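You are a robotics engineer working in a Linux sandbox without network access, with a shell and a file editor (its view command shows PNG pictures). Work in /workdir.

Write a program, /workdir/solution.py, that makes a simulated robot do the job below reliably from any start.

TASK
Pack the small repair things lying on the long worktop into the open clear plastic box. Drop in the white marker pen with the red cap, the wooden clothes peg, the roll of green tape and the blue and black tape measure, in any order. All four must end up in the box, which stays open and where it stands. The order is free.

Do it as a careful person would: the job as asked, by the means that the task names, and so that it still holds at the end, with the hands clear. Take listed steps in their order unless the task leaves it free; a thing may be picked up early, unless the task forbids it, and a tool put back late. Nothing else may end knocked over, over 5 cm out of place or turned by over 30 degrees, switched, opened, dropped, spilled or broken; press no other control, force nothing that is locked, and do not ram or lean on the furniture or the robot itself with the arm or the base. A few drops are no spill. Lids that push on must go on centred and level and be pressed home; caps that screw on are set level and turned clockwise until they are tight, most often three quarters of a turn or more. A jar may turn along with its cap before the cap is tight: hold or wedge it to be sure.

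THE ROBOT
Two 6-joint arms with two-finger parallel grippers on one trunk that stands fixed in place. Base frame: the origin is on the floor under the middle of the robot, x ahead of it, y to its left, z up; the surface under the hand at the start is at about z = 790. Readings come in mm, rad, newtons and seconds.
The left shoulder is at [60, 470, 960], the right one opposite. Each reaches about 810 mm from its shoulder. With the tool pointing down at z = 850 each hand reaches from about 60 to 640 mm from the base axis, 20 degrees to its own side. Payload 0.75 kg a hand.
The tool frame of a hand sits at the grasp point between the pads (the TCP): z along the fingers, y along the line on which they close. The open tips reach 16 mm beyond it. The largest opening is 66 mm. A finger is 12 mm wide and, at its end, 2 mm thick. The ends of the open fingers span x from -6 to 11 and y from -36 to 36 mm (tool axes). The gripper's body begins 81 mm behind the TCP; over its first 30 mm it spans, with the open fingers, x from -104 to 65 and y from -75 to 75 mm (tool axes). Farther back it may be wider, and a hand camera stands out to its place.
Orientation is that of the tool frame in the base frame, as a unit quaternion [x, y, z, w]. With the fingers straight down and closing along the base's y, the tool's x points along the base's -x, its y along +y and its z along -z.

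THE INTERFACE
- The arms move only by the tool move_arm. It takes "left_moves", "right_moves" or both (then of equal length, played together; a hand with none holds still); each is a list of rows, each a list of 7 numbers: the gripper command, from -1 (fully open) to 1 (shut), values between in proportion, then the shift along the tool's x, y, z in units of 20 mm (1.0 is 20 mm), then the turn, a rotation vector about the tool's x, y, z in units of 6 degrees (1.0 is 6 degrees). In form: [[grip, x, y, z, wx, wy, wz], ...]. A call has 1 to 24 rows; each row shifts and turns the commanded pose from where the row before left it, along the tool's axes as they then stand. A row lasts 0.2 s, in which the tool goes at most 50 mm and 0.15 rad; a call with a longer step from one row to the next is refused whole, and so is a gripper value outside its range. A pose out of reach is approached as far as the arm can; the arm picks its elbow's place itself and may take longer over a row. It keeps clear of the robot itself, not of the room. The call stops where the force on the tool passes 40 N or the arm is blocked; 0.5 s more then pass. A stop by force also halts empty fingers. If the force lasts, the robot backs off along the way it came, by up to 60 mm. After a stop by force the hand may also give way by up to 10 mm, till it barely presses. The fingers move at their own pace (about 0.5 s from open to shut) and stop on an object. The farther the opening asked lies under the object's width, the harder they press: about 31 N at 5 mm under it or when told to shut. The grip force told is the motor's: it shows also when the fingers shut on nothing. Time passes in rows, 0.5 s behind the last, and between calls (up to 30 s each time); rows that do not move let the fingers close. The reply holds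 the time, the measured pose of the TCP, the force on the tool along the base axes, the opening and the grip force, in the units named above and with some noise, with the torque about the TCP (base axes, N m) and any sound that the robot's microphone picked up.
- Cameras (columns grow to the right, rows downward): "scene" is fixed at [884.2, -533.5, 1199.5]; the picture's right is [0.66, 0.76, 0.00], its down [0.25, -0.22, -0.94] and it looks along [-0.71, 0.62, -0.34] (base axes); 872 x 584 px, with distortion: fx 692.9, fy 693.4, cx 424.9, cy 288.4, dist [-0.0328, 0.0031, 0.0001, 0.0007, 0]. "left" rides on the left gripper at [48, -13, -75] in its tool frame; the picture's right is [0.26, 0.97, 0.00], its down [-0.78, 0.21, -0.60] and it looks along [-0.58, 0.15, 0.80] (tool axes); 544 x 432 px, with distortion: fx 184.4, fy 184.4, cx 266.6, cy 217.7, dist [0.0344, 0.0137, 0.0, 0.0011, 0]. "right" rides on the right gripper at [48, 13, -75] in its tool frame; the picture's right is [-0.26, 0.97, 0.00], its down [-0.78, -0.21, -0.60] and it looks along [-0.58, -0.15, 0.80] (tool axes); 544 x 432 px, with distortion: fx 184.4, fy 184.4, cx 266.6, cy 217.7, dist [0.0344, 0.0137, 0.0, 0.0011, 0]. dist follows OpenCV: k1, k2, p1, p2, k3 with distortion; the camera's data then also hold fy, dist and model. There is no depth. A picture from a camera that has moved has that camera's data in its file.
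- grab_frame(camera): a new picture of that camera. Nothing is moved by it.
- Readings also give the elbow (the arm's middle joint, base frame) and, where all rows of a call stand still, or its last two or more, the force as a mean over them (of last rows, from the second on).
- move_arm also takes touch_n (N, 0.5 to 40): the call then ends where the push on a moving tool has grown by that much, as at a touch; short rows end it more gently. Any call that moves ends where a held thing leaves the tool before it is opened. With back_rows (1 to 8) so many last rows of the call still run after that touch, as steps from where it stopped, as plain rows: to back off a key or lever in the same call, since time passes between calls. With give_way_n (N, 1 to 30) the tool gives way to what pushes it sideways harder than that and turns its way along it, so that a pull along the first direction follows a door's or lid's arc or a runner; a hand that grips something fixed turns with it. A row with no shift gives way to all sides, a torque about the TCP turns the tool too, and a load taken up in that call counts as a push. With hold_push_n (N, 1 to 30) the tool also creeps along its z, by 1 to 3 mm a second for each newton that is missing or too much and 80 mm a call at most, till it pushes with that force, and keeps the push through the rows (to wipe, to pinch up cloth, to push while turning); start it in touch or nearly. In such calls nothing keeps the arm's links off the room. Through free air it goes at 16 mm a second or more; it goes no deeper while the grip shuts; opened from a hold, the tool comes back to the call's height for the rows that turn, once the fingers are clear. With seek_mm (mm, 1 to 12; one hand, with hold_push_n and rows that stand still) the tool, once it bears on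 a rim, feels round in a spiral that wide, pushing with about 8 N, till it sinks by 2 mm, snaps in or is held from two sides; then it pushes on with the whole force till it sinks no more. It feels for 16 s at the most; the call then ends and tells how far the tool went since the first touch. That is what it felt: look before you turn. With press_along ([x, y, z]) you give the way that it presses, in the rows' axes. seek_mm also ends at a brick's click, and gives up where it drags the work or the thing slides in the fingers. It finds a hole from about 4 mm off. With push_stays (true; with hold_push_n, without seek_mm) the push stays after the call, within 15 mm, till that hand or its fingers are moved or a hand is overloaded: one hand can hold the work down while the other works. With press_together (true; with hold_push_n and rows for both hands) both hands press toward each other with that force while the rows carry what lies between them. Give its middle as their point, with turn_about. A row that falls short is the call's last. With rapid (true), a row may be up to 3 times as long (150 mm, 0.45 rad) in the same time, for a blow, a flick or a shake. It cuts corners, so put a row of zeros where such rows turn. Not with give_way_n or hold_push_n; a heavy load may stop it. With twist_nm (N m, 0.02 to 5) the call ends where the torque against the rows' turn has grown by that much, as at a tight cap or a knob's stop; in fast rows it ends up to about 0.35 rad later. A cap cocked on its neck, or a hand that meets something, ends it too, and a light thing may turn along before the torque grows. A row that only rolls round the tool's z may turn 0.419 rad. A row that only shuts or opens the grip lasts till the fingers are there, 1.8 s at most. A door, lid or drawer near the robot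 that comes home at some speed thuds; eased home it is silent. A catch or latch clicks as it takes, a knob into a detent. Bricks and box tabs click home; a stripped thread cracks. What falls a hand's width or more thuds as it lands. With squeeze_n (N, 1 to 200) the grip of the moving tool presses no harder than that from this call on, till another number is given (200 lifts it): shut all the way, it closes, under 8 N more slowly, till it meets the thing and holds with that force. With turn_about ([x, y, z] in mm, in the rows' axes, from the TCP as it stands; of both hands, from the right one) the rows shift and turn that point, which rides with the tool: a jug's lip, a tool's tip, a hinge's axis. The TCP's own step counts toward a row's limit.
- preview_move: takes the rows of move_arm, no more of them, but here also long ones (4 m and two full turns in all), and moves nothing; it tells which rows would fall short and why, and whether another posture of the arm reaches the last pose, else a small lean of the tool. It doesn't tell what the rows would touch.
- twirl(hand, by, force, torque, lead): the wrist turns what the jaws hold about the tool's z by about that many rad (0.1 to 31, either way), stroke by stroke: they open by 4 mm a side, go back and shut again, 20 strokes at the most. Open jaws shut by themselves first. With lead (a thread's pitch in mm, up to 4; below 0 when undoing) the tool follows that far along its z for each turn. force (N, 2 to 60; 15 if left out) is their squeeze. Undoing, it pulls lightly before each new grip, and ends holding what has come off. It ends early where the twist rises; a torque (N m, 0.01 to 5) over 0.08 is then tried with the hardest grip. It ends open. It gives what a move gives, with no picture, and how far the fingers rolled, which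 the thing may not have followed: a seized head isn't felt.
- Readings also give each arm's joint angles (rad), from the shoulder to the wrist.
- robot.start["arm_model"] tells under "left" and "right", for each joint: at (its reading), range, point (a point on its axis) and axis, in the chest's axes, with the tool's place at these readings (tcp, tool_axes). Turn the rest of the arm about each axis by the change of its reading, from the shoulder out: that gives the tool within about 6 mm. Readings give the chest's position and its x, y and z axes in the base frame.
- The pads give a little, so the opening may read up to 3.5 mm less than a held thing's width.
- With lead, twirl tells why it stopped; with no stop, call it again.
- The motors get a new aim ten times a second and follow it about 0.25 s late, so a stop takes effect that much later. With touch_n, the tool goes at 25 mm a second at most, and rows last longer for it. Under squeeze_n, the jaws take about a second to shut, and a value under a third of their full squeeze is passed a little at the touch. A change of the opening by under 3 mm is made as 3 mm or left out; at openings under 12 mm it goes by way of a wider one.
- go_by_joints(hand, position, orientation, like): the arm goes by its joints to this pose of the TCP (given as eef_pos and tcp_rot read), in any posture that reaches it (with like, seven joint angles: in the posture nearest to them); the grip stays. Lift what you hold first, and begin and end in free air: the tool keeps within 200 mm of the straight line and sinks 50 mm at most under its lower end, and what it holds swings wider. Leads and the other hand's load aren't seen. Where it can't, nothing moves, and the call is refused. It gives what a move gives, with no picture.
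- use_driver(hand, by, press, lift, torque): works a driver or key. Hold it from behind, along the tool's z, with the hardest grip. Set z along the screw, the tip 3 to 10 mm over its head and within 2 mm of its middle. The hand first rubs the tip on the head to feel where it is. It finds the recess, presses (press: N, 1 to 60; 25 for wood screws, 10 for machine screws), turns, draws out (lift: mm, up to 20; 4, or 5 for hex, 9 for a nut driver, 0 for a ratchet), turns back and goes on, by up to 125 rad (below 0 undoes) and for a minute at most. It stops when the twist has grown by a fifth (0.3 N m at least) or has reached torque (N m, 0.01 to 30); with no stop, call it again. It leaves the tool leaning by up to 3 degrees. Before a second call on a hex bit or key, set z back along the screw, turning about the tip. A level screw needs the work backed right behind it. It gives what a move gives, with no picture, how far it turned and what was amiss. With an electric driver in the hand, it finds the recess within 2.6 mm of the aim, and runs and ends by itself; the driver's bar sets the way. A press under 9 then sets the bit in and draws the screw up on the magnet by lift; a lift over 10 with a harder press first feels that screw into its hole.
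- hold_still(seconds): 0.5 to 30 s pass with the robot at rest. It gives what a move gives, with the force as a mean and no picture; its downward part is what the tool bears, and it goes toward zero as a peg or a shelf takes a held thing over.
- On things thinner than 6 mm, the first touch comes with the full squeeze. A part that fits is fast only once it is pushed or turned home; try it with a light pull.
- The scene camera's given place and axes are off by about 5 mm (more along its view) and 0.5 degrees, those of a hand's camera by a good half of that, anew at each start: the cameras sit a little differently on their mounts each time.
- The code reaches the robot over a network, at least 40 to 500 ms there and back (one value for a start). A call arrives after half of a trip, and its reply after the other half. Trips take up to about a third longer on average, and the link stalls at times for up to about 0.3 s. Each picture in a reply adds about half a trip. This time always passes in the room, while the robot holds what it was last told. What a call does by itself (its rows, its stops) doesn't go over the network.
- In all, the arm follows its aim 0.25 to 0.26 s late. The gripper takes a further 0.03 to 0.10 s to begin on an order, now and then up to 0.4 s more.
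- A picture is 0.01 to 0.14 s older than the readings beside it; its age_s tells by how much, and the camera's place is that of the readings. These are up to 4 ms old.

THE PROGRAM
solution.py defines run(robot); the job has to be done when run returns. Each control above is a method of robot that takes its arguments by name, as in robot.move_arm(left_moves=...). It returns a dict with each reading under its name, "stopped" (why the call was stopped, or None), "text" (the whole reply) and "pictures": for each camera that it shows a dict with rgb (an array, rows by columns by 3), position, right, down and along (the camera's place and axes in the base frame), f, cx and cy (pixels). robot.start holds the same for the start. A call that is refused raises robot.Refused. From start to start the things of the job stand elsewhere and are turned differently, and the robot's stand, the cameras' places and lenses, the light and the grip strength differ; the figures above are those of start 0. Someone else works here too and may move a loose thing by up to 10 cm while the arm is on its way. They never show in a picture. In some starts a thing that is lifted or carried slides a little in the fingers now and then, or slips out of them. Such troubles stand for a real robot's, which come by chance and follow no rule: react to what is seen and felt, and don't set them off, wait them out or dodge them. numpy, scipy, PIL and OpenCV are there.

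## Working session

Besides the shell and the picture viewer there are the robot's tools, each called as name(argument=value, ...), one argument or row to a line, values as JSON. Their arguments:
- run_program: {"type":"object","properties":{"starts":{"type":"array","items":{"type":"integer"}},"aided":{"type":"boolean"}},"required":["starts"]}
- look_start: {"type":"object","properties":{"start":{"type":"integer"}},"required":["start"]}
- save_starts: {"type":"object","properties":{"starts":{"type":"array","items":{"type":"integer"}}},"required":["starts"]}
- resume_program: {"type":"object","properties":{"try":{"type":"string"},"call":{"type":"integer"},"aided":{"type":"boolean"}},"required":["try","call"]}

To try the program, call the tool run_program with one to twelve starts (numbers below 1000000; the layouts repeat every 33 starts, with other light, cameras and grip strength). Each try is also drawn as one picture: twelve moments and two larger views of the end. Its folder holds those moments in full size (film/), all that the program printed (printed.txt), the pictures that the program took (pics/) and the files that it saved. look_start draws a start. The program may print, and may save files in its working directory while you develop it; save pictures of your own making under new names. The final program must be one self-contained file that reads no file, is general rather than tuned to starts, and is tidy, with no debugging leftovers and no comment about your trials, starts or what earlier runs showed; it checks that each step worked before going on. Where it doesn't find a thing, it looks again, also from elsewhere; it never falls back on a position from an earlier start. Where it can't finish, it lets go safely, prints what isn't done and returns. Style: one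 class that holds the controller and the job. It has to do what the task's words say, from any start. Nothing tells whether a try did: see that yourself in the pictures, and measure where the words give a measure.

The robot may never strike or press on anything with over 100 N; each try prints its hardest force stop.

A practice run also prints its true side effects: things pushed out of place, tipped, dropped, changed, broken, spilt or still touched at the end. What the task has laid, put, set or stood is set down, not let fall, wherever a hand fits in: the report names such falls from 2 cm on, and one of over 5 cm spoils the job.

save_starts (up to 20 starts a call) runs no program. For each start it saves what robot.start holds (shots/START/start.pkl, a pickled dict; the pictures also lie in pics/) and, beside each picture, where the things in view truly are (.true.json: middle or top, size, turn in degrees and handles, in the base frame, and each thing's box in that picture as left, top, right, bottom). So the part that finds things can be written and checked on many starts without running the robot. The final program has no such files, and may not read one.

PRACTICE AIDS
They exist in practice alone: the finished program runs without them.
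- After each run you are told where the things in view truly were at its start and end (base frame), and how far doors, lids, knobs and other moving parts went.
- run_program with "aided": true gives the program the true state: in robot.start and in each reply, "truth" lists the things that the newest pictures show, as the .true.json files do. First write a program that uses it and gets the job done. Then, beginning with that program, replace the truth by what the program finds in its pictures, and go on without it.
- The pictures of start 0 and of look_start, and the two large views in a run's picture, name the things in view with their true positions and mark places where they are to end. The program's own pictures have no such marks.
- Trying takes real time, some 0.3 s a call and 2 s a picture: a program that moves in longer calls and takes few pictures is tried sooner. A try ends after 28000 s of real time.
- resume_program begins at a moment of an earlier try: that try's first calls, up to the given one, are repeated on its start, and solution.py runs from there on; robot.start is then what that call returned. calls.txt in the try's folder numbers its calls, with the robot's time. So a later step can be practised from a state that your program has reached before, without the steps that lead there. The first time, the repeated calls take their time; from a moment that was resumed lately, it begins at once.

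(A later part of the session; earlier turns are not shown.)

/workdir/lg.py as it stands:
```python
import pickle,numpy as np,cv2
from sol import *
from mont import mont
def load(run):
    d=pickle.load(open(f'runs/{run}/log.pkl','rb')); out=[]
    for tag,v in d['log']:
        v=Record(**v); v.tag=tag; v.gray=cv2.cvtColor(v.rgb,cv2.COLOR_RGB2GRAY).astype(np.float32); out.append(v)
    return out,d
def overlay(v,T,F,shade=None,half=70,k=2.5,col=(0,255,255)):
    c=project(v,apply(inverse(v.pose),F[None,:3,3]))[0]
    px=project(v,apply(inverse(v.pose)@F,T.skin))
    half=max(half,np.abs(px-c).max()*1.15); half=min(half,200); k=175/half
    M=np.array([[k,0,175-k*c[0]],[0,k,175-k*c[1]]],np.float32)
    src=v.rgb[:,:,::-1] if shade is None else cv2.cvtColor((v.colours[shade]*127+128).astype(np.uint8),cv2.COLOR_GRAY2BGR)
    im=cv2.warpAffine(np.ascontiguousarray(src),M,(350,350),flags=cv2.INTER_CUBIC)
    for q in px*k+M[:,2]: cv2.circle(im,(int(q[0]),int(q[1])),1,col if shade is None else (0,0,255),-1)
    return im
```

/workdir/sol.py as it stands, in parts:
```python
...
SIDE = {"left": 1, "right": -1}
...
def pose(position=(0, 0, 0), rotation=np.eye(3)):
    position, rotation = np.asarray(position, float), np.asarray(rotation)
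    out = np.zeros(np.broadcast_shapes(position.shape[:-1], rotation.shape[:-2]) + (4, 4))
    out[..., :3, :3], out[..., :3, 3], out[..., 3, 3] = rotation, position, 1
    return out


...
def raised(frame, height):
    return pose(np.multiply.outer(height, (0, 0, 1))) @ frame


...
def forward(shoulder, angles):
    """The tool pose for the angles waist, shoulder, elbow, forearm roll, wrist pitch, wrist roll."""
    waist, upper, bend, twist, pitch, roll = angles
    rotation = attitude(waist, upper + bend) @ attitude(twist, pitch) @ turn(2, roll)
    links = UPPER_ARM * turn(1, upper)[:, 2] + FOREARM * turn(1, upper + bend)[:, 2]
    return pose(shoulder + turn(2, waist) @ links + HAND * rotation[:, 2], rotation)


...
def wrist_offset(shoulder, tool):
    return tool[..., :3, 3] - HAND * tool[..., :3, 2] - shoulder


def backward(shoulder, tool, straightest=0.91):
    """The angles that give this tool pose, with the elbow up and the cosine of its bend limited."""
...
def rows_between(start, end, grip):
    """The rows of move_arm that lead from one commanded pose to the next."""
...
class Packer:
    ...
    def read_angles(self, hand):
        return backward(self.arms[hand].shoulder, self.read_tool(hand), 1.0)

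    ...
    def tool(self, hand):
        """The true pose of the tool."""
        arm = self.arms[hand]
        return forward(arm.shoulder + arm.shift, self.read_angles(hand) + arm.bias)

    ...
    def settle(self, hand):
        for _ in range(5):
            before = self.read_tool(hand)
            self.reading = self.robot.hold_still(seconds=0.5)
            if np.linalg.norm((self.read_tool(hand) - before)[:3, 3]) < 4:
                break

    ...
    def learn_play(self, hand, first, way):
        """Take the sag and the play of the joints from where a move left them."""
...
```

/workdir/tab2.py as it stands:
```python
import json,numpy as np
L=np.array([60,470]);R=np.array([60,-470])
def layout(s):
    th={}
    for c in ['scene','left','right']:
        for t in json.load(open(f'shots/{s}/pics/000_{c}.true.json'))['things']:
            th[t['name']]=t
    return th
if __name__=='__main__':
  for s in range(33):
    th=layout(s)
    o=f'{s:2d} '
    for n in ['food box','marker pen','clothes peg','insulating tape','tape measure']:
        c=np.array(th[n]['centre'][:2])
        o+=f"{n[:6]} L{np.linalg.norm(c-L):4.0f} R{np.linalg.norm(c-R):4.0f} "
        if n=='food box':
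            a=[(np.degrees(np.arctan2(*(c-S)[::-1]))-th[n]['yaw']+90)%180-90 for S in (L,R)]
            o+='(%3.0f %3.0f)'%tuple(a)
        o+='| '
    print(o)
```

```bash
cd /workdir; cat > fr.py <<'E'
import pickle,sys,numpy as np
from sol import *
import sol
L=pickle.load(open('runs/%s/log.pkl'%sys.argv[1],'rb'))
for m in L['moves']:
    sh=np.array([60,470*SIDE[m['h']],960.]); q=m['read']
    J=np.stack([(forward(sh,q+1e-4*np.eye(6)[i])-forward(sh,q))[:3,3]/1e-4 for i in range(6)],1)/1000
    F=np.array(m['F']); tau=J.T@F
    print(m['n'],m['h'][0],'q',q[:3].round(2),'dq',((q-m['first'])[:3]*1000).round().astype(int),'way',m['way'][:3].astype(int),'|F| %.0f'%np.linalg.norm(F),'tau',tau[:3].round(1),'lag',((m['aim']-q)[:3]*1000).round().astype(int),'span %.0f'%np.linalg.norm(wrist_offset(sh,forward(sh,q))))
E
python fr.py 016_start16 | sed -n 18,100p; grep STOP runs/011*/trace.txt | cut -c1-200
```

```text
49 r q [0.82 0.87 0.72] dq [  446  1061 -1110] way [ 1  1 -1] |F| 21 tau [-0.2  1.2  4.8] lag [ -2  10 -13] span 567
52 r q [0.63 0.87 0.71] dq [-191    1  -13] way [-1  1 -1] |F| 16 tau [-0.2  2.6  4.6] lag [-5 -1 -8] span 568
56 r q [0.49 0.56 1.47] dq [-143 -316  770] way [-1 -1  1] |F| 18 tau [ 1.2 -0.3 -5.1] lag [ -1 -24   9] span 450
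59 r q [0.49 0.63 1.53] dq [ 3 77 65] way [1 1 1] |F| 7 tau [ 0.1 -2.9 -2.8] lag [ 1 13  4] span 436
61 r q [0.49 0.64 1.53] dq [ 1 10 -3] way [ 1  1 -1] |F| 14 tau [-0.6  1.3  5. ] lag [  0  13 -13] span 437
64 r q [0.49 0.7  1.54] dq [ 0 53 11] way [-1  1  1] |F| 6 tau [ 0.3 -2.7 -2.6] lag [-4  8 12] span 435
67 r q [0.49 0.54 1.44] dq [  -3 -152  -98] way [-1 -1 -1] |F| 11 tau [0.1 4.6 3.7] lag [ -1 -26  -5] span 455
71 r q [0.7  1.12 0.43] dq [  209   574 -1013] way [ 1  1 -1] |F| 31 tau [0.1 4.  7. ] lag [1 1 2] span 592
74 r q [0.7  1.11 0.52] dq [ 4 -5 85] way [ 1 -1  1] |F| 24 tau [-1.2 -0.7 -4.5] lag [  0 -41  19] span 586
76 r q [0.7  1.11 0.52] dq [ 0 -5  1] way [ 1 -1  1] |F| 19 tau [-0.3  0.6 -2.9] lag [ -1 -45  17] span 586
79 r q [0.7  1.14 0.6 ] dq [-2 27 80] way [1 1 1] |F| 9 tau [-0.3 -3.4 -3.3] lag [ 0 -6 31] span 579
81 r q [0.7  1.13 0.62] dq [ 0 -1 18] way [1 1 1] |F| 9 tau [-0.4 -3.4 -3.3] lag [ 0 -4 25] span 577
84 r q [0.7  1.15 0.63] dq [ 0 13 13] way [1 1 1] |F| 9 tau [-0.5 -4.  -3.7] lag [ 1 -1 20] span 576
87 r q [0.69 1.09 0.64] dq [ -5 -57   7] way [-1 -1  1] |F| 28 tau [-0.2 -0.7 -5.5] lag [ -1 -41  21] span 575
89 r q [0.69 1.08 0.56] dq [  1 -14 -80] way [-1 -1 -1] |F| 9 tau [0.1 5.3 3.7] lag [ -1 -47  18] span 583
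92 r q [0.82 0.86 0.71] dq [ 128 -217  148] way [ 1 -1  1] |F| 21 tau [ 0.2  0.3 -4. ] lag [  2 -43  26] span 568
95 r q [0.63 0.85 0.73] dq [-188   -2   19] way [-1  1 -1] |F| 20 tau [1.1 1.9 5.1] lag [-2  4  0] span 566
98 r q [ 0.38 -0.19  1.81] dq [ -255 -1048  1085] way [-1 -1  1] |F| 13 tau [ 0.1 -0.  -3.9] lag [  4 -10   9] span 374
100 l q [-0.74  0.94  0.66] dq [ -363  1140 -1183] way [-1  1 -1] |F| 30 tau [-0.1  3.8  7.6] lag [-5  7 -7] span 573
103 l q [-0.92  0.94  0.65] dq [-176    2   -9] way [-1  1 -1] |F| 23 tau [1.2 3.6 6.1] lag [-4 -5  1] span 574
107 l q [-0.37 -0.18  1.83] dq [  545 -1125  1188] way [ 1 -1  1] |F| 14 tau [-0.2  0.2 -4. ] lag [-18  -9   1] span 370
109 r q [1.03 0.71 1.33] dq [ 652  912 -485] way [ 1  1 -1] |F| 13 tau [-0.4 -0.4  3. ] lag [ 0  9 -8] span 476
112 r q [1.04 0.72 1.36] dq [ 4 12 24] way [1 1 1] |F| 8 tau [-0.  -3.5 -3.6] lag [ 3  8 11] span 472
114 r q [1.04 0.72 1.37] dq [ 3  1 10] way [1 1 1] |F| 7 tau [-0.9 -2.7 -3.2] lag [ 2  6 11] span 470
117 r q [1.04 0.77 1.38] dq [ 1 45 17] way [1 1 1] |F| 7 tau [-0.1 -3.7 -3.5] lag [ 2  8 10] span 467
120 r q [1.04 0.64 1.29] dq [   2 -129  -93] way [ 1 -1 -1] |F| 12 tau [-0.2  6.8  4.9] lag [  0 -39 -12] span 484
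123 r q [0.78 1.13 0.41] dq [-259  492 -884] way [-1  1 -1] |F| 37 tau [-1.5  6.5  9. ] lag [ -3 -16  19] span 593
126 r q [0.78 1.12 0.49] dq [ -2 -14  81] way [-1 -1  1] |F| 32 tau [-1.8  5.4  8. ] lag [ 0 -1  4] span 588
128 r q [0.78 1.12 0.5 ] dq [0 0 6] way [-1 -1 -1] |F| 13 tau [ 0.4 -2.6 -3.5] lag [ 0  0 11] span 587
131 r q [0.78 1.12 0.61] dq [  0   2 110] way [-1  1  1] |F| 9 tau [ 0.3 -3.1 -3.2] lag [ 0 11  7] span 578
133 r q [0.78 1.13 0.58] dq [  0   8 -27] way [-1  1 -1] |F| 34 tau [-1.2  5.1  8.5] lag [0 3 4] span 581
135 r q [0.78 1.11 0.45] dq [   0  -20 -131] way [-1 -1 -1] |F| 12 tau [-0.1  7.7  5.1] lag [ -1 -42   5] span 591
137 r q [0.82 0.85 0.72] dq [  40 -258  268] way [ 1 -1  1] |F| 30 tau [ 0.1  0.5 -5.6] lag [  1 -32   5] span 568
140 r q [0.63 0.85 0.73] dq [-193    5   11] way [-1  1 -1] |F| 29 tau [0.4 5.  8.6] lag [ 1 12 -8] span 566
143 r q [ 0.37 -0.19  1.82] dq [ -256 -1047  1089] way [-1 -1  1] |F| 12 tau [ 0.2  0.7 -3. ] lag [13 -2 -5] span 373
145 l q [-0.75  0.94  0.67] dq [ -371  1126 -1161] way [-1  1 -1] |F| 28 tau [-0.3  3.4  7.2] lag [ -9   5 -17] span 572
148 l q [-0.92  0.93  0.65] dq [-175   -2  -20] way [-1  1 -1] |F| 23 tau [0.1 3.9 6.3] lag [ -7  -3 -14] span 574
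151 l q [-0.38 -0.18  1.82] dq [  538 -1114  1162] way [ 1 -1  1] |F| 14 tau [-0.6 -0.3 -4.3] lag [-13 -14  -2] span 373
153 r q [0.79 1.15 0.43] dq [  422  1348 -1395] way [ 1  1 -1] |F| 36 tau [-2.4  6.5  9. ] lag [0 3 3] span 592
156 r q [0.78 1.12 0.49] dq [ -9 -29  65] way [-1 -1  1] |F| 3 tau [-0.8 -0.7 -0. ] lag [-1 -2 -1] span 588
159 r q [0.78 1.12 0.55] dq [-6 -5 56] way [-1 -1  1] |F| 23 tau [ 1.4 -1.4 -4.5] lag [  0   3 -39] span 583
161 r q [0.78 1.08 0.5 ] dq [  1 -36 -51] way [-1 -1 -1] |F| 12 tau [-0.4  7.6  5. ] lag [ -1 -14 -56] span 587
163 r q [0.82 0.88 0.68] dq [  42 -202  183] way [ 1 -1  1] |F| 32 tau [ 0.3  0.7 -5.7] lag [  1 -13 -37] span 571
166 r q [0.64 0.88 0.66] dq [-184    5  -23] way [-1  1 -1] |F| 31 tau [0.8 5.5 8.9] lag [ -3  25 -43] span 574
169 r q [ 0.37 -0.19  1.8 ] dq [ -266 -1077  1146] way [-1 -1  1] |F| 13 tau [ 0.5  0.5 -3.6] lag [ 13  16 -20] span 376
171 l q [-0.74  0.94  0.67] dq [ -353  1122 -1148] way [-1  1 -1] |F| 28 tau [0.4 3.7 7.4] lag [ -8  -5 -17] span 572
174 l q [-0.91  0.94  0.66] dq [-177   -2  -15] way [-1  1 -1] |F| 8 tau [0.3 1.3 2.2] lag [ -8 -20 -11] span 574
177 l q [-0.39 -0.17  1.82] dq [  524 -1113  1161] way [ 1 -1  1] |F| 13 tau [-0.3  0.1 -3.8] lag [ -7 -29   2] span 373
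179 r q [0.79 1.14 0.46] dq [  425  1333 -1344] way [ 1  1 -1] |F| 36 tau [-1.6  5.8  8.7] lag [  1  33 -58] span 590
182 r q [0.78 1.12 0.5 ] dq [-12 -12  37] way [-1 -1  1] |F| 18 tau [-0.7  2.9  4.4] lag [-1 -1  0] span 587
184 r q [0.78 1.12 0.48] dq [ -4   1 -21] way [-1 -1  1] |F| 15 tau [-0.6  6.   5.4] lag [ -3 -23 -13] span 589
187 r q [0.78 1.18 0.58] dq [ 0 51 98] way [-1  1  1] |F| 11 tau [ 0.5 -2.8 -3.3] lag [-3 -2  8] span 581
189 r q [0.78 1.14 0.43] dq [   0  -40 -150] way [-1 -1 -1] |F| 14 tau [-0.6  8.2  5.7] lag [ -3 -41  -8] span 592
191 r q [0.78 1.11 0.43] dq [  1 -22   0] way [-1 -1 -1] |F| 17 tau [ 0.6  3.8 -0.1] lag [ -4 -43  -9] span 592
193 r q [0.78 1.08 0.48] dq [  1 -35  50] way [ 1 -1  1] |F| 36 tau [-1.6  5.   8.4] lag [ 4 -4  7] span 589
196 r q [0.63 0.87 0.69] dq [-151 -212  214] way [-1 -1  1] |F| 33 tau [ 0.3  0.4 -6. ] lag [  2 -34  -5] span 570
199 r q [ 0.36 -0.19  1.82] dq [ -268 -1055  1124] way [-1 -1  1] |F| 13 tau [ 0.3  0.7 -3.3] lag [ 26  -7 -10] span 373
201 l q [-0.73  0.95  0.65] dq [ -342  1124 -1169] way [-1  1 -1] |F| 29 tau [-0.9  3.5  7.2] lag [ -9 -32  13] span 574
204 l q [-0.91  0.92  0.67] dq [-181  -24   23] way [-1 -1 -1] |F| 8 tau [0.6 3.9 1.5] lag [-12 -65   6] span 572
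207 l q [-0.39 -0.19  1.83] dq [  517 -1115  1159] way [ 1 -1  1] |F| 13 tau [-0.4  0.1 -3.8] lag [ -7 -42   3] span 369
209 r q [0.82 1.14 0.4 ] dq [  456  1337 -1422] way [ 1  1 -1] |F| 37 tau [-2.7  5.7  8.4] lag [ 5 -7 11] span 594
212 r q [0.8  1.13 0.5 ] dq [-21 -13  94] way [-1 -1  1] |F| 32 tau [-2.1  5.7  8.1] lag [-1 -1  3] span 587
214 r q [0.8  1.12 0.51] dq [  0 -13  14] way [-1 -1  1] |F| 1 tau [-0.1  0.5  0.3] lag [ 0  1 -3] span 586
217 r q [0.8  1.12 0.63] dq [  0   5 116] way [-1  1  1] |F| 7 tau [ 0.5 -2.7 -2.7] lag [-4  7  5] span 576
219 r q [0.79 1.14 0.6 ] dq [ -1  15 -23] way [-1  1 -1] |F| 13 tau [-0.2  1.4  2.9] lag [-3  7 -9] span 579
222 r q [0.79 1.16 0.62] dq [-1 18 14] way [-1  1  1] |F| 4 tau [ 0.1 -0.5  0.4] lag [-1  3 10] span 577
225 r q [0.81 1.07 0.67] dq [ 12 -87  58] way [ 1 -1  1] |F| 29 tau [ 1.5 -0.3 -5.2] lag [  3 -27   4] span 572
228 r q [0.83 0.86 0.7 ] dq [  26 -214   33] way [ 1 -1 -1] |F| 8 tau [-0.3  4.3  2.1] lag [ -1 -24  -8] span 569
231 r q [0.64 0.85 0.72] dq [-196   -8   21] way [-1  1 -1] |F| 20 tau [0.4 2.2 5.2] lag [  0  21 -24] span 567
234 r q [ 0.38 -0.18  1.81] dq [ -260 -1030  1084] way [-1 -1  1] |F| 11 tau [ 0.1  0.1 -3.2] lag [ 9  5 -2] span 375
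236 l q [-0.73  0.93  0.68] dq [ -338  1124 -1160] way [-1  1 -1] |F| 28 tau [0.6 3.2 7.1] lag [ -9 -46  23] span 572
239 l q [-0.92  0.91  0.71] dq [-184  -26   31] way [-1 -1 -1] |F| 13 tau [ 0.7  1.9 -1.1] lag [-11 -79  13] span 569
243 l q [-0.69  1.2   0.39] dq [ 230  300 -320] way [ 1  1 -1] |F| 17 tau [1.4 0.6 2.6] lag [ -3 -61  55] span 595
246 l q [-0.68  1.22  0.55] dq [  4  21 162] way [1 1 1] |F| 7 tau [-0.3 -4.1 -3.1] lag [  0 -54  57] span 583
248 l q [-0.68  1.23  0.53] dq [  2  12 -16] way [ 1  1 -1] |F| 30 tau [2.2 2.7 6.2] lag [  1 -59  52] span 585
251 l q [-0.68  1.26  0.56] dq [ 1 25 24] way [1 1 1] |F| 6 tau [ 0.7 -3.2 -2.5] lag [  0 -49  47] span 583
253 l q [-0.68  1.27  0.54] dq [ -2  13 -17] way [ 1  1 -1] |F| 29 tau [2.9 1.7 5.4] lag [  1 -53  45] span 584
256 l q [-0.68  1.2   0.41] dq [   1  -72 -132] way [ 1 -1 -1] |F| 8 tau [0.  4.9 3. ] lag [   0 -113   66] span 593
259 l q [-0.68  1.17  0.42] dq [  1 -33  16] way [ 1 -1  1] |F| 36 tau [-3.7 -1.2 -5.8] lag [  -1 -112   77] span 592
261 l q [-0.9   1.16  0.48] dq [-218  -11   62] way [-1  1 -1] |F| 30 tau [1.  2.1 5.7] lag [ -6 -52  38] span 588
264 l q [-0.9   1.17  0.5 ] dq [-5 18 12] way [-1  1  1] |F| 9 tau [ 0.1 -2.1 -0.1] lag [ -6 -55  58] span 587
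267 l q [-0.9   1.18  0.55] dq [ 0  8 54] way [-1  1  1] |F| 7 tau [ 0.1 -4.2 -3.3] lag [ -5 -48  50] span 583
270 l q [-0.9   1.2   0.56] dq [ 0 21  8] way [-1  1  1] |F| 6 tau [ 0.4 -3.8 -2.6] lag [ -3 -46  48] span 582
runs/011_start1/trace.txt:   STOP stopped in row 3 (left hand): the force on the tool passed its limit at 40 N (the readings are from after the stop); the commanded pose is now the measured one
runs/011_start3/trace.txt:   STOP stopped in row 2 (left hand): the force on the tool passed its limit at 40 N (the readings are from after the stop); the commanded pose is now the measured one
runs/011_start5/trace.txt:   STOP stopped in row 3 (left hand): the force on the tool passed its limit at 40 N (the readings are from after the stop); the commanded pose is now the measured one
runs/011_start7/trace.txt:   STOP stopped in row 5 (right hand): the held thing left the tool; the commanded pose is now the measured one
```

```bash
cd /workdir; cp solution.py shim.py; cat > x2.py <<'E'
import pickle,numpy as np
from sol import *
import sol
def mr(a): return (np.array(a)*1000).round().astype(int)
class T(Packer):
    def __init__(s,robot):
        s.robot,s.reading=robot,robot.start; s.arms={}; s.held=None
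        M=pickle.load(open('/workdir/runs/016_start16/log.pkl','rb'))['moves']
        for h in SIDE:
            m=[m for m in M if m['h']==h and m['n']<=123][-1]
            s.arms[h]=Record(shoulder=np.array([60.,470*SIDE[h],960]),aim=m['aim'],grip=1.0 if h=='right' else -1.0,sag=m['sag'],play=m['play'],way=m['way'],bias=np.zeros(6),shift=np.zeros(3))
        s.ease=0
    def rows_to(s,hand,goal,step):
        if not s.ease: return super().rows_to(hand,goal,step)
        arm = s.arms[hand]
        shoulder = arm.shoulder + arm.shift
        start, first, last = s.tool(hand), s.read_angles(hand) + arm.bias, backward(shoulder, goal)
        travel = (goal - start)[:3, 3]
        count = int(max(np.linalg.norm(travel) / step, np.abs(last - first)[3:].sum() / 0.11)) + 1
        rows, before, lead = [], first, arm.aim - first
        shares=np.arange(1, count + 1) / count
        if s.ease>1: shares=np.r_[np.array([0.2,0.5])/count,shares]
        for share in shares:
            rotation = forward(shoulder, first + share * (last - first))[:3, :3]
            angles = backward(shoulder, pose(start[:3, 3] + share * travel, rotation))
            turning = np.abs(angles - before) > 0.002
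            arm.way = np.where(turning, np.sign(angles - before), arm.way)
            new = np.where(turning, arm.sag + arm.play * arm.way - arm.bias, lead)
            if np.abs(new-lead)[1:3].max()>0.012:
                for k in range(2):
                    aim=arm.aim+(new-lead)/2
                    rows += rows_between(forward(arm.shoulder, arm.aim), forward(arm.shoulder, aim), arm.grip); arm.aim=aim
            lead=new
            rows += rows_between(forward(arm.shoulder, arm.aim), forward(arm.shoulder, angles + lead), arm.grip)
            arm.aim, before = angles + lead, np.where(turning, angles, before)
        return rows
    def show(s,t):
        print(t,'z %.1f'%s.tool('right')[2,3],'q',mr(s.read_angles('right'))[:3],'lag',mr(s.arms['right'].aim-s.read_angles('right'))[:3],'F',s.reading['right_ft_force'],'L',mr(s.read_angles('left'))[:3],s.reading['left_ft_force'],(s.reading['stopped'] or '')[:40])
    def move(s,hand,goal,step=30.):
        arm=s.arms[hand]; first,way=s.read_angles(hand),arm.way
        rows=s.rows_to(hand,goal,step)
        s.reading=s.robot.move_arm(**{hand+'_moves':rows}); st=s.reading['stopped']
        if st:
            print(s.reading['text'][:400])
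            for h in SIDE: s.arms[h].aim=s.read_angles(h)
            s.show('   stop')
            for k in range(3):
                s.reading=s.robot.hold_still(seconds=0.5); s.show('   hold')
        s.settle(hand)
        if not st: s.learn_play(hand,first,way)
        s.show('ease %d rows %d err %s'%(s.ease,len(rows),(s.tool(hand)-goal)[:3,3].round(1)))
def run(robot):
    t=T(robot); t.show('start'); top=t.tool('right'); back=pose((-40,-40,0))@top
    for ease in (2,1,2,1,0,2,0,2):
        t.ease=ease
        t.move('right',raised(top,-22),14)
        t.move('right',back,22)
        t.move('right',top,22)
E
echo "import sys; sys.path.insert(0,'/workdir')
from x2 import run" > solution.py; cat shim.py
```

```text
import sys; sys.path.insert(0,'/workdir')
from wrap import run
```

resume_program(
  try="016_start16",
  call=123,
)

```text
start 16: the program ran to its end; ended at 336 s after 78 calls; force stops 10, the hardest at 40 N; side effects: tape measure is still touched; picture: runs/017_start16/film.png
truly, at the start (base frame, mm): marker pen middle [465.0, 181.0, 799.0], turned 37.0 degrees; food box middle [541.0, -46.0, 820.0], turned -165.0 degrees; clothes peg middle [622.0, 114.0, 795.0], turned -120.0 degrees; insulating tape middle [479.0, -282.0, 799.0], turned -26.0 degrees; tape measure middle [348.0, 15.0, 823.0], turned 58.0 degrees; teaspoon middle [625.0, -280.0, 797.0], turned -85.0 degrees; mug middle [720.0, -220.0, 837.0], turned -130.0 degrees
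truly, at the end (base frame, mm): marker pen middle [465.0, 181.0, 799.0], turned 37.0 degrees; food box middle [537.0, -48.0, 820.0], turned -165.0 degrees; clothes peg middle [622.0, 114.0, 795.0], turned -120.0 degrees; insulating tape middle [500.0, -60.0, 803.0], turned 119.0 degrees; tape measure middle [567.0, -29.0, 924.0], turned 20.0 degrees; tumbler middle [700.0, 20.0, 836.0], turned -90.0 degrees; tumbler middle [750.0, -80.0, 836.0], turned -90.0 degrees; mug middle [720.0, -220.0, 837.0], turned -130.0 degrees; milk jug middle [820.0, -175.0, 840.0], turned -100.0 degrees; teaspoon middle [625.0, -280.0, 797.0], turned -85.0 degrees; adjustable spanner middle [730.0, 220.0, 798.0], turned -78.0 degrees; torch middle [850.0, 190.0, 812.0], turned -70.0 degrees; mug middle [760.0, -350.0, 837.0], turned -160.0 degrees; kitchen scale middle [960.0, -30.0, 799.0], turned -90.0 degrees; bottle brush middle [645.0, 350.0, 822.0], turned -86.0 degrees; top drawer middle [539.0, 278.0, 627.0], slid to 0.0 (shut 0.0, open 400.0)
truly, parts that move: top drawer slides from 0 (shut) to 400 (open) mm: 0 at the start, 0 to 0 on the way, 0 at the end; filter cupboard door turns from 0 (shut) to 88 (open) degrees: 0 at the start, 0 to 0 on the way, 0 at the end
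3] F [5.4, 5.3, 3.2] L [-374 -189 1835] [0.1, 0.0, 0.1] 
time_s: 314.5
left_eef_pos: [282.1, 384.5, 1038.4]
left_tcp_rot: [0.018, 1.0, 0.007, -0.007]
left_ft_force: [0.5, 0.5, 0.3]
left_ft_torque: [-0.03, 0.01, 0.01]
left_width: 65.9
left_grasp_force: 0.1
left_joint angles: [0.374, -0.384, 0.0, 2.03, -0.007, 1.517, 0.339]
left_elbow: [7.0, 490.9, 1260.1]
right_eef_pos: [550.2, -46.2, 886.6]
right_tcp_rot: [-0.169, 0.957, 0.02, 0.235]
right_ft_force: [-2
   stop z 886.6 q [ 784 1080  625] lag [0 0 0] F [-22.5, -22.7, -4.6] L [-374 -189 1835] [0.5, 0.5, 0.3] stopped in row 3 (right hand): the force
   hold z 886.6 q [ 784 1081  623] lag [ 0 -1  1] F [-19.3, -20.0, -3.6] L [-374 -189 1835] [-0.2, -0.1, 0.6] 
   hold z 886.7 q [ 784 1079  626] lag [ 0  1 -2] F [-17.5, -18.7, -3.5] L [-374 -189 1835] [-0.6, 1.0, -0.3] 
   hold z 886.8 q [ 784 1080  625] lag [0 0 0] F [-15.7, -15.7, -2.8] L [-374 -189 1835] [-0.4, 0.0, -0.5] 
ease 0 rows 4 err [ 27.8  27.4 -39.2] z 886.8 q [ 784 1080  624] lag [0 0 1] F [-14.6, -15.8, -3.0] L [-374 -189 1835] [-0.2, 0.8, -0.6] 
ease 0 rows 2 err [-2.2 -1.6 10.1] z 936.1 q [ 784 1100  437] lag [ 0  1 -3] F [-1.1, -1.3, 0.7] L [-374 -189 1835] [0.1, 0.3, 0.5] 
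ease 2 rows 5 err [ 0.2  0.2 -3.5] z 900.5 q [ 784 1141  474] lag [ 0 -7 16] F [-5.1, -5.0, 0.8] L [-374 -189 1835] [-1.2, 0.2, -0.1] 
time_s: 327.4
left_eef_pos: [282.1, 384.5, 1038.4]
left_tcp_rot: [0.018, 1.0, 0.007, -0.007]
left_ft_force: [-0.1, -0.9, 0.1]
left_ft_torque: [-0.02, -0.04, 0.01]
left_width: 65.9
left_grasp_force: 0.1
left_joint angles: [0.374, -0.384, 0.0, 2.03, -0.007, 1.517, 0.339]
left_elbow: [7.0, 490.9, 1260.1]
right_eef_pos: [562.4, -34.0, 906.7]
right_tcp_rot: [-0.169, 0.951, 0.034, 0.256]
right_ft_force:
   stop z 906.7 q [ 783 1120  496] lag [0 0 0] F [-15.0, -15.3, -2.5] L [-374 -189 1835] [-0.1, -0.9, 0.1] stopped in row 4 (right hand): the force
   hold z 906.4 q [ 783 1121  495] lag [ 0 -1  1] F [-13.4, -13.8, -2.3] L [-374 -189 1835] [0.4, -0.2, 0.0] 
   hold z 906.3 q [ 784 1122  494] lag [ 0 -2  2] F [-13.3, -13.0, -0.7] L [-374 -189 1835] [-0.2, -0.4, -0.1] 
   hold z 906.2 q [ 784 1124  491] lag [ 0 -4  5] F [-11.3, -11.6, -1.7] L [-374 -189 1835] [0.1, 0.1, -0.9] 
ease 2 rows 7 err [ 40.   39.6 -19.9] z 906.1 q [ 784 1124  490] lag [ 0 -4  6] F [-10.3, -10.8, -1.3] L [-374 -189 1835] [-0.5, 0.6, -0.1] 
ease 2 rows 5 err [ 0.2 -0.2 13.1] z 939.1 q [ 784 1105  422] lag [ -1 -52   5] F [9.6, 9.6, -7.5] L [-374 -189 1835] [-0.5, -0.3, -0.3]
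```

```bash
cd /workdir; grep -v "^left\|^right\|^time\|^ri\|^rig" runs/017_start16/printed.txt | cut -c1-200
```

```text
start z 926.0 q [ 784 1131  408] lag [ -3 -16  20] F [-26.1, -25.0, -8.6] L [-374 -191 1836] [4.2, -2.1, -0.4] 
   stop z 916.6 q [ 782 1124  450] lag [0 0 0] F [-18.7, -19.5, -6.5] L [-374 -191 1836] [-2.5, 0.9, -2.2] stopped in row 4 (right hand): the force
   hold z 916.9 q [ 782 1124  449] lag [0 0 1] F [-18.0, -19.4, -7.7] L [-374 -191 1836] [-1.1, 0.4, -1.3] 
   hold z 918.1 q [ 783 1125  445] lag [-1 -1  5] F [-22.2, -22.7, -7.9] L [-374 -191 1836] [-1.8, 1.2, -1.5] 
   hold z 918.5 q [ 783 1124  444] lag [ 0 -1  7] F [-19.6, -20.4, -6.7] L [-374 -191 1836] [-1.5, 1.4, -1.6] 
ease 2 rows 8 err [-1.3 -1.5 14.6] z 918.6 q [ 783 1125  443] lag [ 0 -1  8] F [-17.5, -17.6, -6.6] L [-374 -191 1836] [-1.0, 1.1, -0.3] 
   stop z 923.1 q [ 783 1106  468] lag [0 0 0] F [-4.8, -5.7, -0.7] L [-374 -192 1835] [-1.7, 0.6, -1.2] stopped in row 4 (right hand): the force
   hold z 922.6 q [ 784 1107  468] lag [-1 -1  0] F [-5.7, -5.0, -0.5] L [-374 -192 1835] [-0.4, 0.8, -0.7] 
   hold z 921.9 q [ 783 1111  461] lag [ 0 -5  7] F [-5.5, -4.4, -0.1] L [-373 -190 1834] [-1.1, 0.2, -0.6] 
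   hold z 921.5 q [ 783 1111  464] lag [ 0 -5  5] F [-5.3, -5.1, -0.1] L [-373 -190 1834] [-1.3, 1.1, -1.1] 
ease 2 rows 8 err [38.3 38.9 -4.8] z 921.2 q [ 783 1110  466] lag [ 0 -4  2] F [-5.5, -6.2, -0.4] L [-373 -190 1834] [-1.6, 0.7, -0.6] 
ease 2 rows 5 err [-1.6 -1.  -4.6] z 921.4 q [ 782 1113  457] lag [  2  -7 -11] F [-19.6, -19.8, -7.9] L [-373 -190 1834] [-1.3, -0.1, -1.2] 
ease 1 rows 4 err [0.2 1.2 1. ] z 905.0 q [ 785 1124  496] lag [0 1 0] F [-3.0, -3.4, 1.0] L [-375 -190 1834] [-1.5, 0.3, 0.0] 
ease 1 rows 5 err [-0.9  0.1  4.9] z 930.9 q [785 826 958] lag [ -1 -37  -5] F [17.1, 17.6, -3.5] L [-375 -190 1834] [-0.8, 0.4, 0.1] 
ease 1 rows 6 err [-2.2  1.1 -4.9] z 921.1 q [ 785 1136  411] lag [-2 -2 -6] F [-25.2, -25.8, -7.2] L [-375 -190 1834] [-0.5, -0.3, 0.3] 
   stop z 916.3 q [ 785 1128  442] lag [0 0 0] F [-21.5, -22.5, -8.4] L [-375 -190 1834] [-1.4, 0.3, -0.2] stopped in row 4 (right hand): the force
   hold z 917.7 q [ 785 1130  434] lag [ 0 -1  7] F [-22.7, -22.6, -7.9] L [-375 -190 1834] [-0.4, 1.0, -0.7] 
   hold z 918.0 q [ 786 1131  431] lag [ 0 -3 10] F [-19.9, -20.2, -7.4] L [-375 -190 1834] [-0.2, 0.1, -0.3] 
   hold z 918.2 q [ 786 1130  433] lag [-1 -1  8] F [-17.3, -17.7, -6.3] L [-375 -190 1834] [-0.6, -0.2, -1.3] 
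ease 2 rows 10 err [-2.5 -0.7 14.2] z 918.2 q [ 785 1131  431] lag [ 0 -3 10] F [-15.2, -15.6, -5.1] L [-375 -190 1834] [-0.9, 0.0, -0.5] 
   stop z 927.7 q [ 785 1099  465] lag [0 0 0] F [-27.2, -27.9, -7.5] L [-375 -190 1834] [-1.0, 1.5, -0.3] stopped in row 5 (right hand): the force
   hold z 927.6 q [ 785 1100  463] lag [ 0 -1  2] F [-24.4, -25.3, -7.9] L [-375 -190 1834] [-1.2, 1.3, -0.2] 
   hold z 927.7 q [ 785 1101  460] lag [ 0 -2  4] F [-21.6, -22.3, -6.2] L [-375 -190 1834] [-0.1, 0.6, -0.2] 
   hold z 927.8 q [ 785 1102  457] lag [-1 -4  8] F [-19.6, -19.5, -6.0] L [-375 -190 1834] [-0.7, 0.0, 0.0] 
ease 2 rows 8 err [36.4 37.9  2. ] z 928.0 q [ 786 1104  453] lag [-1 -5 11] F [-18.1, -18.2, -5.5] L [-375 -190 1834] [-0.5, -0.4, -0.4] 
ease 2 rows 5 err [-0.3  1.2  5.3] z 931.3 q [ 785 1118  420] lag [-4  1  2] F [-14.0, -13.2, -3.4] L [-375 -190 1835] [-1.4, 0.1, -0.3] 
ease 1 rows 4 err [ 1.  -1.4 -1.2] z 902.8 q [ 782 1136  476] lag [-2 -2 18] F [7.0, 6.4, 3.9] L [-375 -190 1835] [0.4, 0.4, 0.2] 
   stop z 905.5 q [ 781 1091  554] lag [0 0 0] F [-24.4, -24.4, -7.3] L [-375 -190 1835] [-0.6, -0.4, 1.2] stopped in row 4 (right hand): the force
   hold z 904.9 q [ 781 1097  544] lag [ 1 -6 10] F [-24.6, -24.6, -6.1] L [-375 -190 1835] [-0.8, 0.0, 0.5] 
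   hold z 905.1 q [ 781 1096  546] lag [ 0 -5  8] F [-21.3, -21.6, -5.3] L [-375 -190 1835] [-0.1, 0.3, -0.5] 
   hold z 905.2 q [ 781 1097  544] lag [ 0 -6 10] F [-19.3, -19.5, -4.5] L [-375 -190 1835] [-0.5, 0.7, 0.3] 
ease 1 rows 5 err [ 38.   34.2 -20.7] z 905.3 q [ 781 1098  542] lag [ 0 -7 12] F [-17.6, -17.9, -4.6] L [-375 -190 1835] [0.3, -0.3, 0.8] 
ease 1 rows 2 err [-1.2 -0.1 -0.8] z 925.2 q [ 784 1122  428] lag [ 2 -3  3] F [-25.6, -25.3, -7.9] L [-375 -190 1835] [0.6, 0.7, -0.7] 
ease 0 rows 2 err [ 0.7  1.1 -1.1] z 902.9 q [ 783 1141  467] lag [  3 -11  31] F [6.1, 6.2, 4.3] L [-375 -190 1835] [-1.1, 0.2, 0.5] 
   stop z 881.5 q [ 783 1086  633] lag [0 0 0] F [-21.4, -22.4, -4.1] L [-375 -190 1835] [-0.3, 1.0, 0.5] stopped in row 3 (right hand): the force
   hold z 878.2 q [ 783 1098  622] lag [  0 -11  12] F [-21.5, -22.1, -3.5] L [-375 -190 1835] [-0.7, -0.4, 0.3] 
   hold z 878.4 q [ 783 1099  619] lag [  0 -12  15] F [-20.4, -19.9, -4.1] L [-374 -189 1835] [-0.2, -0.2, 0.7] 
   hold z 878.5 q [ 784 1098  620] lag [ -1 -12  13] F [-17.7, -18.3, -3.6] L [-374 -189 1835] [-0.2, 0.4, 0.6] 
ease 0 rows 3 err [ 30.3  29.1 -47.5] z 878.5 q [ 783 1097  621] lag [  0 -11  12] F [-15.3, -15.4, -2.6] L [-374 -189 1835] [-0.7, 0.3, -0.5] 
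ease 0 rows 3 err [-0.2 -1.7  0.7] z 926.7 q [ 783 1131  406] lag [  0 -20  30] F [4.8, 5.7, 0.4] L [-374 -189 1835] [-0.2, 0.6, -0.3] 
   stop z 924.7 q [ 783 1120  431] lag [0 0 0] F [-18.8, -18.8, -6.6] L [-374 -189 1835] [0.4, -0.5, -0.8] stopped in row 4 (right hand): the force
   hold z 924.8 q [ 783 1119  433] lag [ 0  1 -2] F [-22.9, -23.1, -7.6] L [-374 -189 1835] [-0.8, -0.4, -0.3] 
   hold z 925.1 q [ 783 1120  430] lag [0 0 1] F [-19.8, -19.6, -6.7] L [-374 -189 1835] [-0.2, 0.1, 0.0] 
   hold z 925.2 q [ 783 1121  427] lag [ 0 -1  4] F [-18.2, -17.3, -6.1] L [-374 -189 1835] [-0.2, 0.3, -0.8] 
ease 2 rows 8 err [-1.9 -3.2 21.2] z 925.2 q [ 783 1122  426] lag [ 0 -2  5] F [-16.1, -15.3, -5.1] L [-374 -189 1835] [0.0, -0.7, -0.3] 
   stop z 926.8 q [ 784 1106  453] lag [0 0 0] F [-5.3, -5.0, -0.4] L [-374 -189 1835] [-0.3, -0.2, -0.1] stopped in row 4 (right hand): the force
   hold z 926.3 q [ 784 1107  452] lag [ 0 -1  1] F [-6.0, -6.2, 0.1] L [-374 -189 1835] [-0.1, 0.2, -0.7] 
   hold z 925.9 q [ 784 1109  449] lag [ 0 -4  5] F [-5.3, -6.2, -0.1] L [-374 -189 1835] [-0.5, -0.7, 0.2] 
   hold z 922.9 q [ 784 1112  452] lag [ 0 -7  2] F [-26.9, -27.2, -8.4] L [-374 -189 1835] [0.4, -0.1, 0.1] 
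ease 2 rows 8 err [37.7 34.6 -2.9] z 923.1 q [ 784 1114  449] lag [ 0 -8  5] F [-24.7, -25.0, -6.8] L [-374 -189 1835] [0.1, 0.8, -0.1] 
ease 2 rows 5 err [-0.9 -1.2 -2.5] z 923.5 q [ 784 1114  451] lag [  0 -13   7] F [-5.0, -5.5, -1.0] L [-374 -189 1835] [-0.5, -0.3, -0.3] 
ease 0 rows 2 err [-3.3 -4.6 -3.5] z 900.5 q [ 783 1115  520] lag [ 0 -3 13] F [5.4, 5.3, 3.2] L [-374 -189 1835] [0.1, 0.0, 0.1] 
   stop z 886.6 q [ 784 1080  625] lag [0 0 0] F [-22.5, -22.7, -4.6] L [-374 -189 1835] [0.5, 0.5, 0.3] stopped in row 3 (right hand): the force
   hold z 886.6 q [ 784 1081  623] lag [ 0 -1  1] F [-19.3, -20.0, -3.6] L [-374 -189 1835] [-0.2, -0.1, 0.6] 
   hold z 886.7 q [ 784 1079  626] lag [ 0  1 -2] F [-17.5, -18.7, -3.5] L [-374 -189 1835] [-0.6, 1.0, -0.3] 
   hold z 886.8 q [ 784 1080  625] lag [0 0 0] F [-15.7, -15.7, -2.8] L [-374 -189 1835] [-0.4, 0.0, -0.5] 
ease 0 rows 4 err [ 27.8  27.4 -39.2] z 886.8 q [ 784 1080  624] lag [0 0 1] F [-14.6, -15.8, -3.0] L [-374 -189 1835] [-0.2, 0.8, -0.6] 
ease 0 rows 2 err [-2.2 -1.6 10.1] z 936.1 q [ 784 1100  437] lag [ 0  1 -3] F [-1.1, -1.3, 0.7] L [-374 -189 1835] [0.1, 0.3, 0.5] 
ease 2 rows 5 err [ 0.2  0.2 -3.5] z 900.5 q [ 784 1141  474] lag [ 0 -7 16] F [-5.1, -5.0, 0.8] L [-374 -189 1835] [-1.2, 0.2, -0.1] 
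   stop z 906.7 q [ 783 1120  496] lag [0 0 0] F [-15.0, -15.3, -2.5] L [-374 -189 1835] [-0.1, -0.9, 0.1] stopped in row 4 (right hand): the force
   hold z 906.4 q [ 783 1121  495] lag [ 0 -1  1] F [-13.4, -13.8, -2.3] L [-374 -189 1835] [0.4, -0.2, 0.0] 
   hold z 906.3 q [ 784 1122  494] lag [ 0 -2  2] F [-13.3, -13.0, -0.7] L [-374 -189 1835] [-0.2, -0.4, -0.1] 
   hold z 906.2 q [ 784 1124  491] lag [ 0 -4  5] F [-11.3, -11.6, -1.7] L [-374 -189 1835] [0.1, 0.1, -0.9] 
ease 2 rows 7 err [ 40.   39.6 -19.9] z 906.1 q [ 784 1124  490] lag [ 0 -4  6] F [-10.3, -10.8, -1.3] L [-374 -189 1835] [-0.5, 0.6, -0.1] 
ease 2 rows 5 err [ 0.2 -0.2 13.1] z 939.1 q [ 784 1105  422] lag [ -1 -52   5] F [9.6, 9.6, -7.5] L [-374 -189 1835] [-0.5, -0.3, -0.3] 
```

```bash
cd /workdir; cp shim.py solution.py; cat pl.py; for r in 1 3 5; do grep -B4 -A3 STOP runs/011_start$r/trace.txt | cut -c1-170; echo; done; grep -h " F \[" runs/01[1-5]*/trace.txt | head -3
```

```text
from lg import *
from tab2 import layout
import time,sys
N={'insulating tape':ROLL,'tape measure':MEASURE,'clothes peg':PEG,'marker pen':MARKER,'food box':BOX}
for s in eval(sys.argv[1]):
    L=layout(s); P=Packer.__new__(Packer)
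    P.arms={h:Record(shoulder=np.array([60,470.*k,960]),shift=np.zeros(3),bias=np.zeros(6)) for h,k in SIDE.items()}
    P.poses={T.name:pose((*L[n]['centre'][:2],790+T.rest),attitude(np.radians(L[n]['yaw']))) for n,T in N.items()}
    P.relays=[]; P.front=min(F[0,3] for F in P.poses.values())-60; box=P.poses['box']; out=f'{s:2d} '; t0=time.time()
    for T in THINGS:
        tag=''
        while True:
            o=P.choose(T); tag+=o.hand[0]+('%.0f'%o.cost if o.relay else ''); a=P.arms[o.hand]; obs=P.obstacles(T)
            if not o.relay: break
            starts=[(x,y,TABLE+T.rest+1.5,yaw,0,0) for x in P.front+np.array([70,140]) for y in(-150,-75,0,75,150) for yaw in np.arange(4)*np.pi/2]
            pl,c=best_of(lambda p:table_cost(a,P.arms[OTHER[o.hand]],T,o.hold,p,obs,P.front),starts,(20,20,1,.3,.02,.05))
            F=place_pose(np.eye(4),pl,o.hold); P.poses[T.name]=pose((*F[:2,3],790+T.rest),attitude(np.arctan2(F[1,0],F[0,0]))); P.relays.append(T.name)
        G=o.hold; pl,c=best_of(lambda p:box_cost(a,T,G,box,p,obs),box_starts(T),PLACE_SPREAD)
        H=raised(place_pose(box,pl,G),T.fall); tool=H@G
        fc=clearance(apply(tool[None],finger_points(T.width+RELEASE)),obs)[0]; sk=clearance(apply(H[None],T.skin),obs)[0]
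        d=np.arange(0,60,1.); fall=d[np.argmax(clearance(apply(raised(H,-d),T.skin),obs)<-0.5)]
        F=raised(H,-fall+2)
        if T is ROLL or T is MEASURE: F=pose((*F[:2,3],794+T.rest),attitude(np.arctan2(F[1,0],F[0,0])))
        P.poses[T.name]=F
        out+=f"|{tag:>4} s{np.degrees(np.linalg.norm(rotation_vector(o.grip[:3,:3]@G[:3,:3].T))):2.0f}{o.cost:3.0f} {pl[0]:3.0f},{pl[1]:3.0f} z{pl[2]+T.fall:2.0f}>{F[2,3]-790:2.0f} t{np.degrees(np.arccos(H[2,2])):2.0f} l{np.degrees(np.arccos(-tool[2,2])):2.0f} c{fc:.0f}/{sk:.0f}"
    print(out,round(time.time()-t0),flush=True)
PUT_IN [121 234s]
  look #45 l 245 [-5.  -1.4 -2.2] z 914.0
  hold score 0.54 in tool [ 9.8 -0.  11.1] d [ 0.5  0.  -0.9] [-0. -3.  0.] room (481.1 54.0 901.9 y95 p8 r-2) truth [482.0, 51.0, 901.0] y96.0 t6
  note box (472.0 72.9 790.0 y95 p0 r0) score 0.15  truth [473.0, 70.0, 820.0] y96.0 t0
   STOP stopped in row 3 (left hand): the force on the tool passed its limit at 40 N (the readings are from after the stop); the commanded pose is now the measured one
  [124 245s] move l [487.  48. 881.] err [ -0.5   0.1 -11.5] F [-5.  6. -2.] w 11.0
  look #46 l 309 [-1.6  1.1  0.4] z 869.5
  hold score 0.56 in tool [ 9.4 -0.  12.3] d [-0.3 -0.   1.1] [-0.  5. -0.] room (484.9 57.5 856.6 y95 p2 r-3) truth [485.0, 55.0, 856.0] y95.0 t6

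  hold score 0.65 in tool [ 6.4 -0.  23.9] d [2.7 0.  1. ] [-0. -2.  0.] room (326.0 65.7 914.6 y158 p1 r-0) truth [327.0, 66.0, 913.0] y158.0 t1
PUT_IN [63 118s]
  hold score 0.79 in tool [ 8.3 -0.  26.1] d [ 1.9 -0.   2.2] [0. 1. 0.] room (456.6 35.0 919.5 y14 p-0 r-1) truth [457.0, 34.0, 917.0] y13.0 t1
  note box (486.8 31.3 790.0 y14 p0 r0) score 0.16  truth [493.0, 32.0, 820.0] y14.0 t0
   STOP stopped in row 2 (left hand): the force on the tool passed its limit at 40 N (the readings are from after the stop); the commanded pose is now the measured one
  look #26 l 378 [-0.5  0.6 -0.5] z 912.2
  hold score 0.79 in tool [ 7.7 -0.  26.6] d [-0.6 -0.   0.5] [-0.  1.  0.] room (452.0 38.0 886.0 y15 p1 r-1) truth [453.0, 37.0, 884.0] y15.0 t3
  lower [-31.  14.  51.] [180.  -1.   1.] cost 21

  hold score 0.73 in tool [-0.4 -0.  22.8] d [-2.   0.  -4.5] [ 0.  4. -0.] room (360.3 -23.1 921.5 y-165 p3 r-1) truth [359.0, -20.0, 919.0] y-166.0 t1
PUT_IN [63 94s]
  hold score 0.79 in tool [ 0.2 -0.  22.3] d [ 0.6  0.  -0.5] [ 0. -1. -0.] room (458.8 34.8 926.0 y89 p-2 r1) truth [457.0, 38.0, 923.0] y88.0 t5
  note box (474.9 66.7 790.0 y86 p0 r0) score 0.41  truth [472.0, 71.0, 820.0] y87.0 t0
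   STOP stopped in row 3 (left hand): the force on the tool passed its limit at 40 N (the readings are from after the stop); the commanded pose is now the measured one
  look #26 l 310 [-0.9  1.4 -0.8] z 904.6
  hold score 0.77 in tool [ 0.6 -0.  22.3] d [ 0.5  0.  -0. ] [ 0. -1. -0.] room (461.7 39.2 882.6 y88 p-2 r5) truth [460.0, 43.0, 880.0] y88.0 t6
  lower [-31.  12.  45.] [ 3. -1.  4.] cost 17

  [29 64s] move l [342. 192. 833.] err [-0.8  1.5 -0.5] F [ 3. -3.  6.] w 40.1
  [31 67s] move l [342. 192. 809.] err [-0.7  1.9 -1.1] F [1. 1. 8.] w 40.1
  [33 69s] move l [343. 192. 809.] err [ 1.2 -1.4  0.4] F [-11.  10.   1.] w 40.1
```

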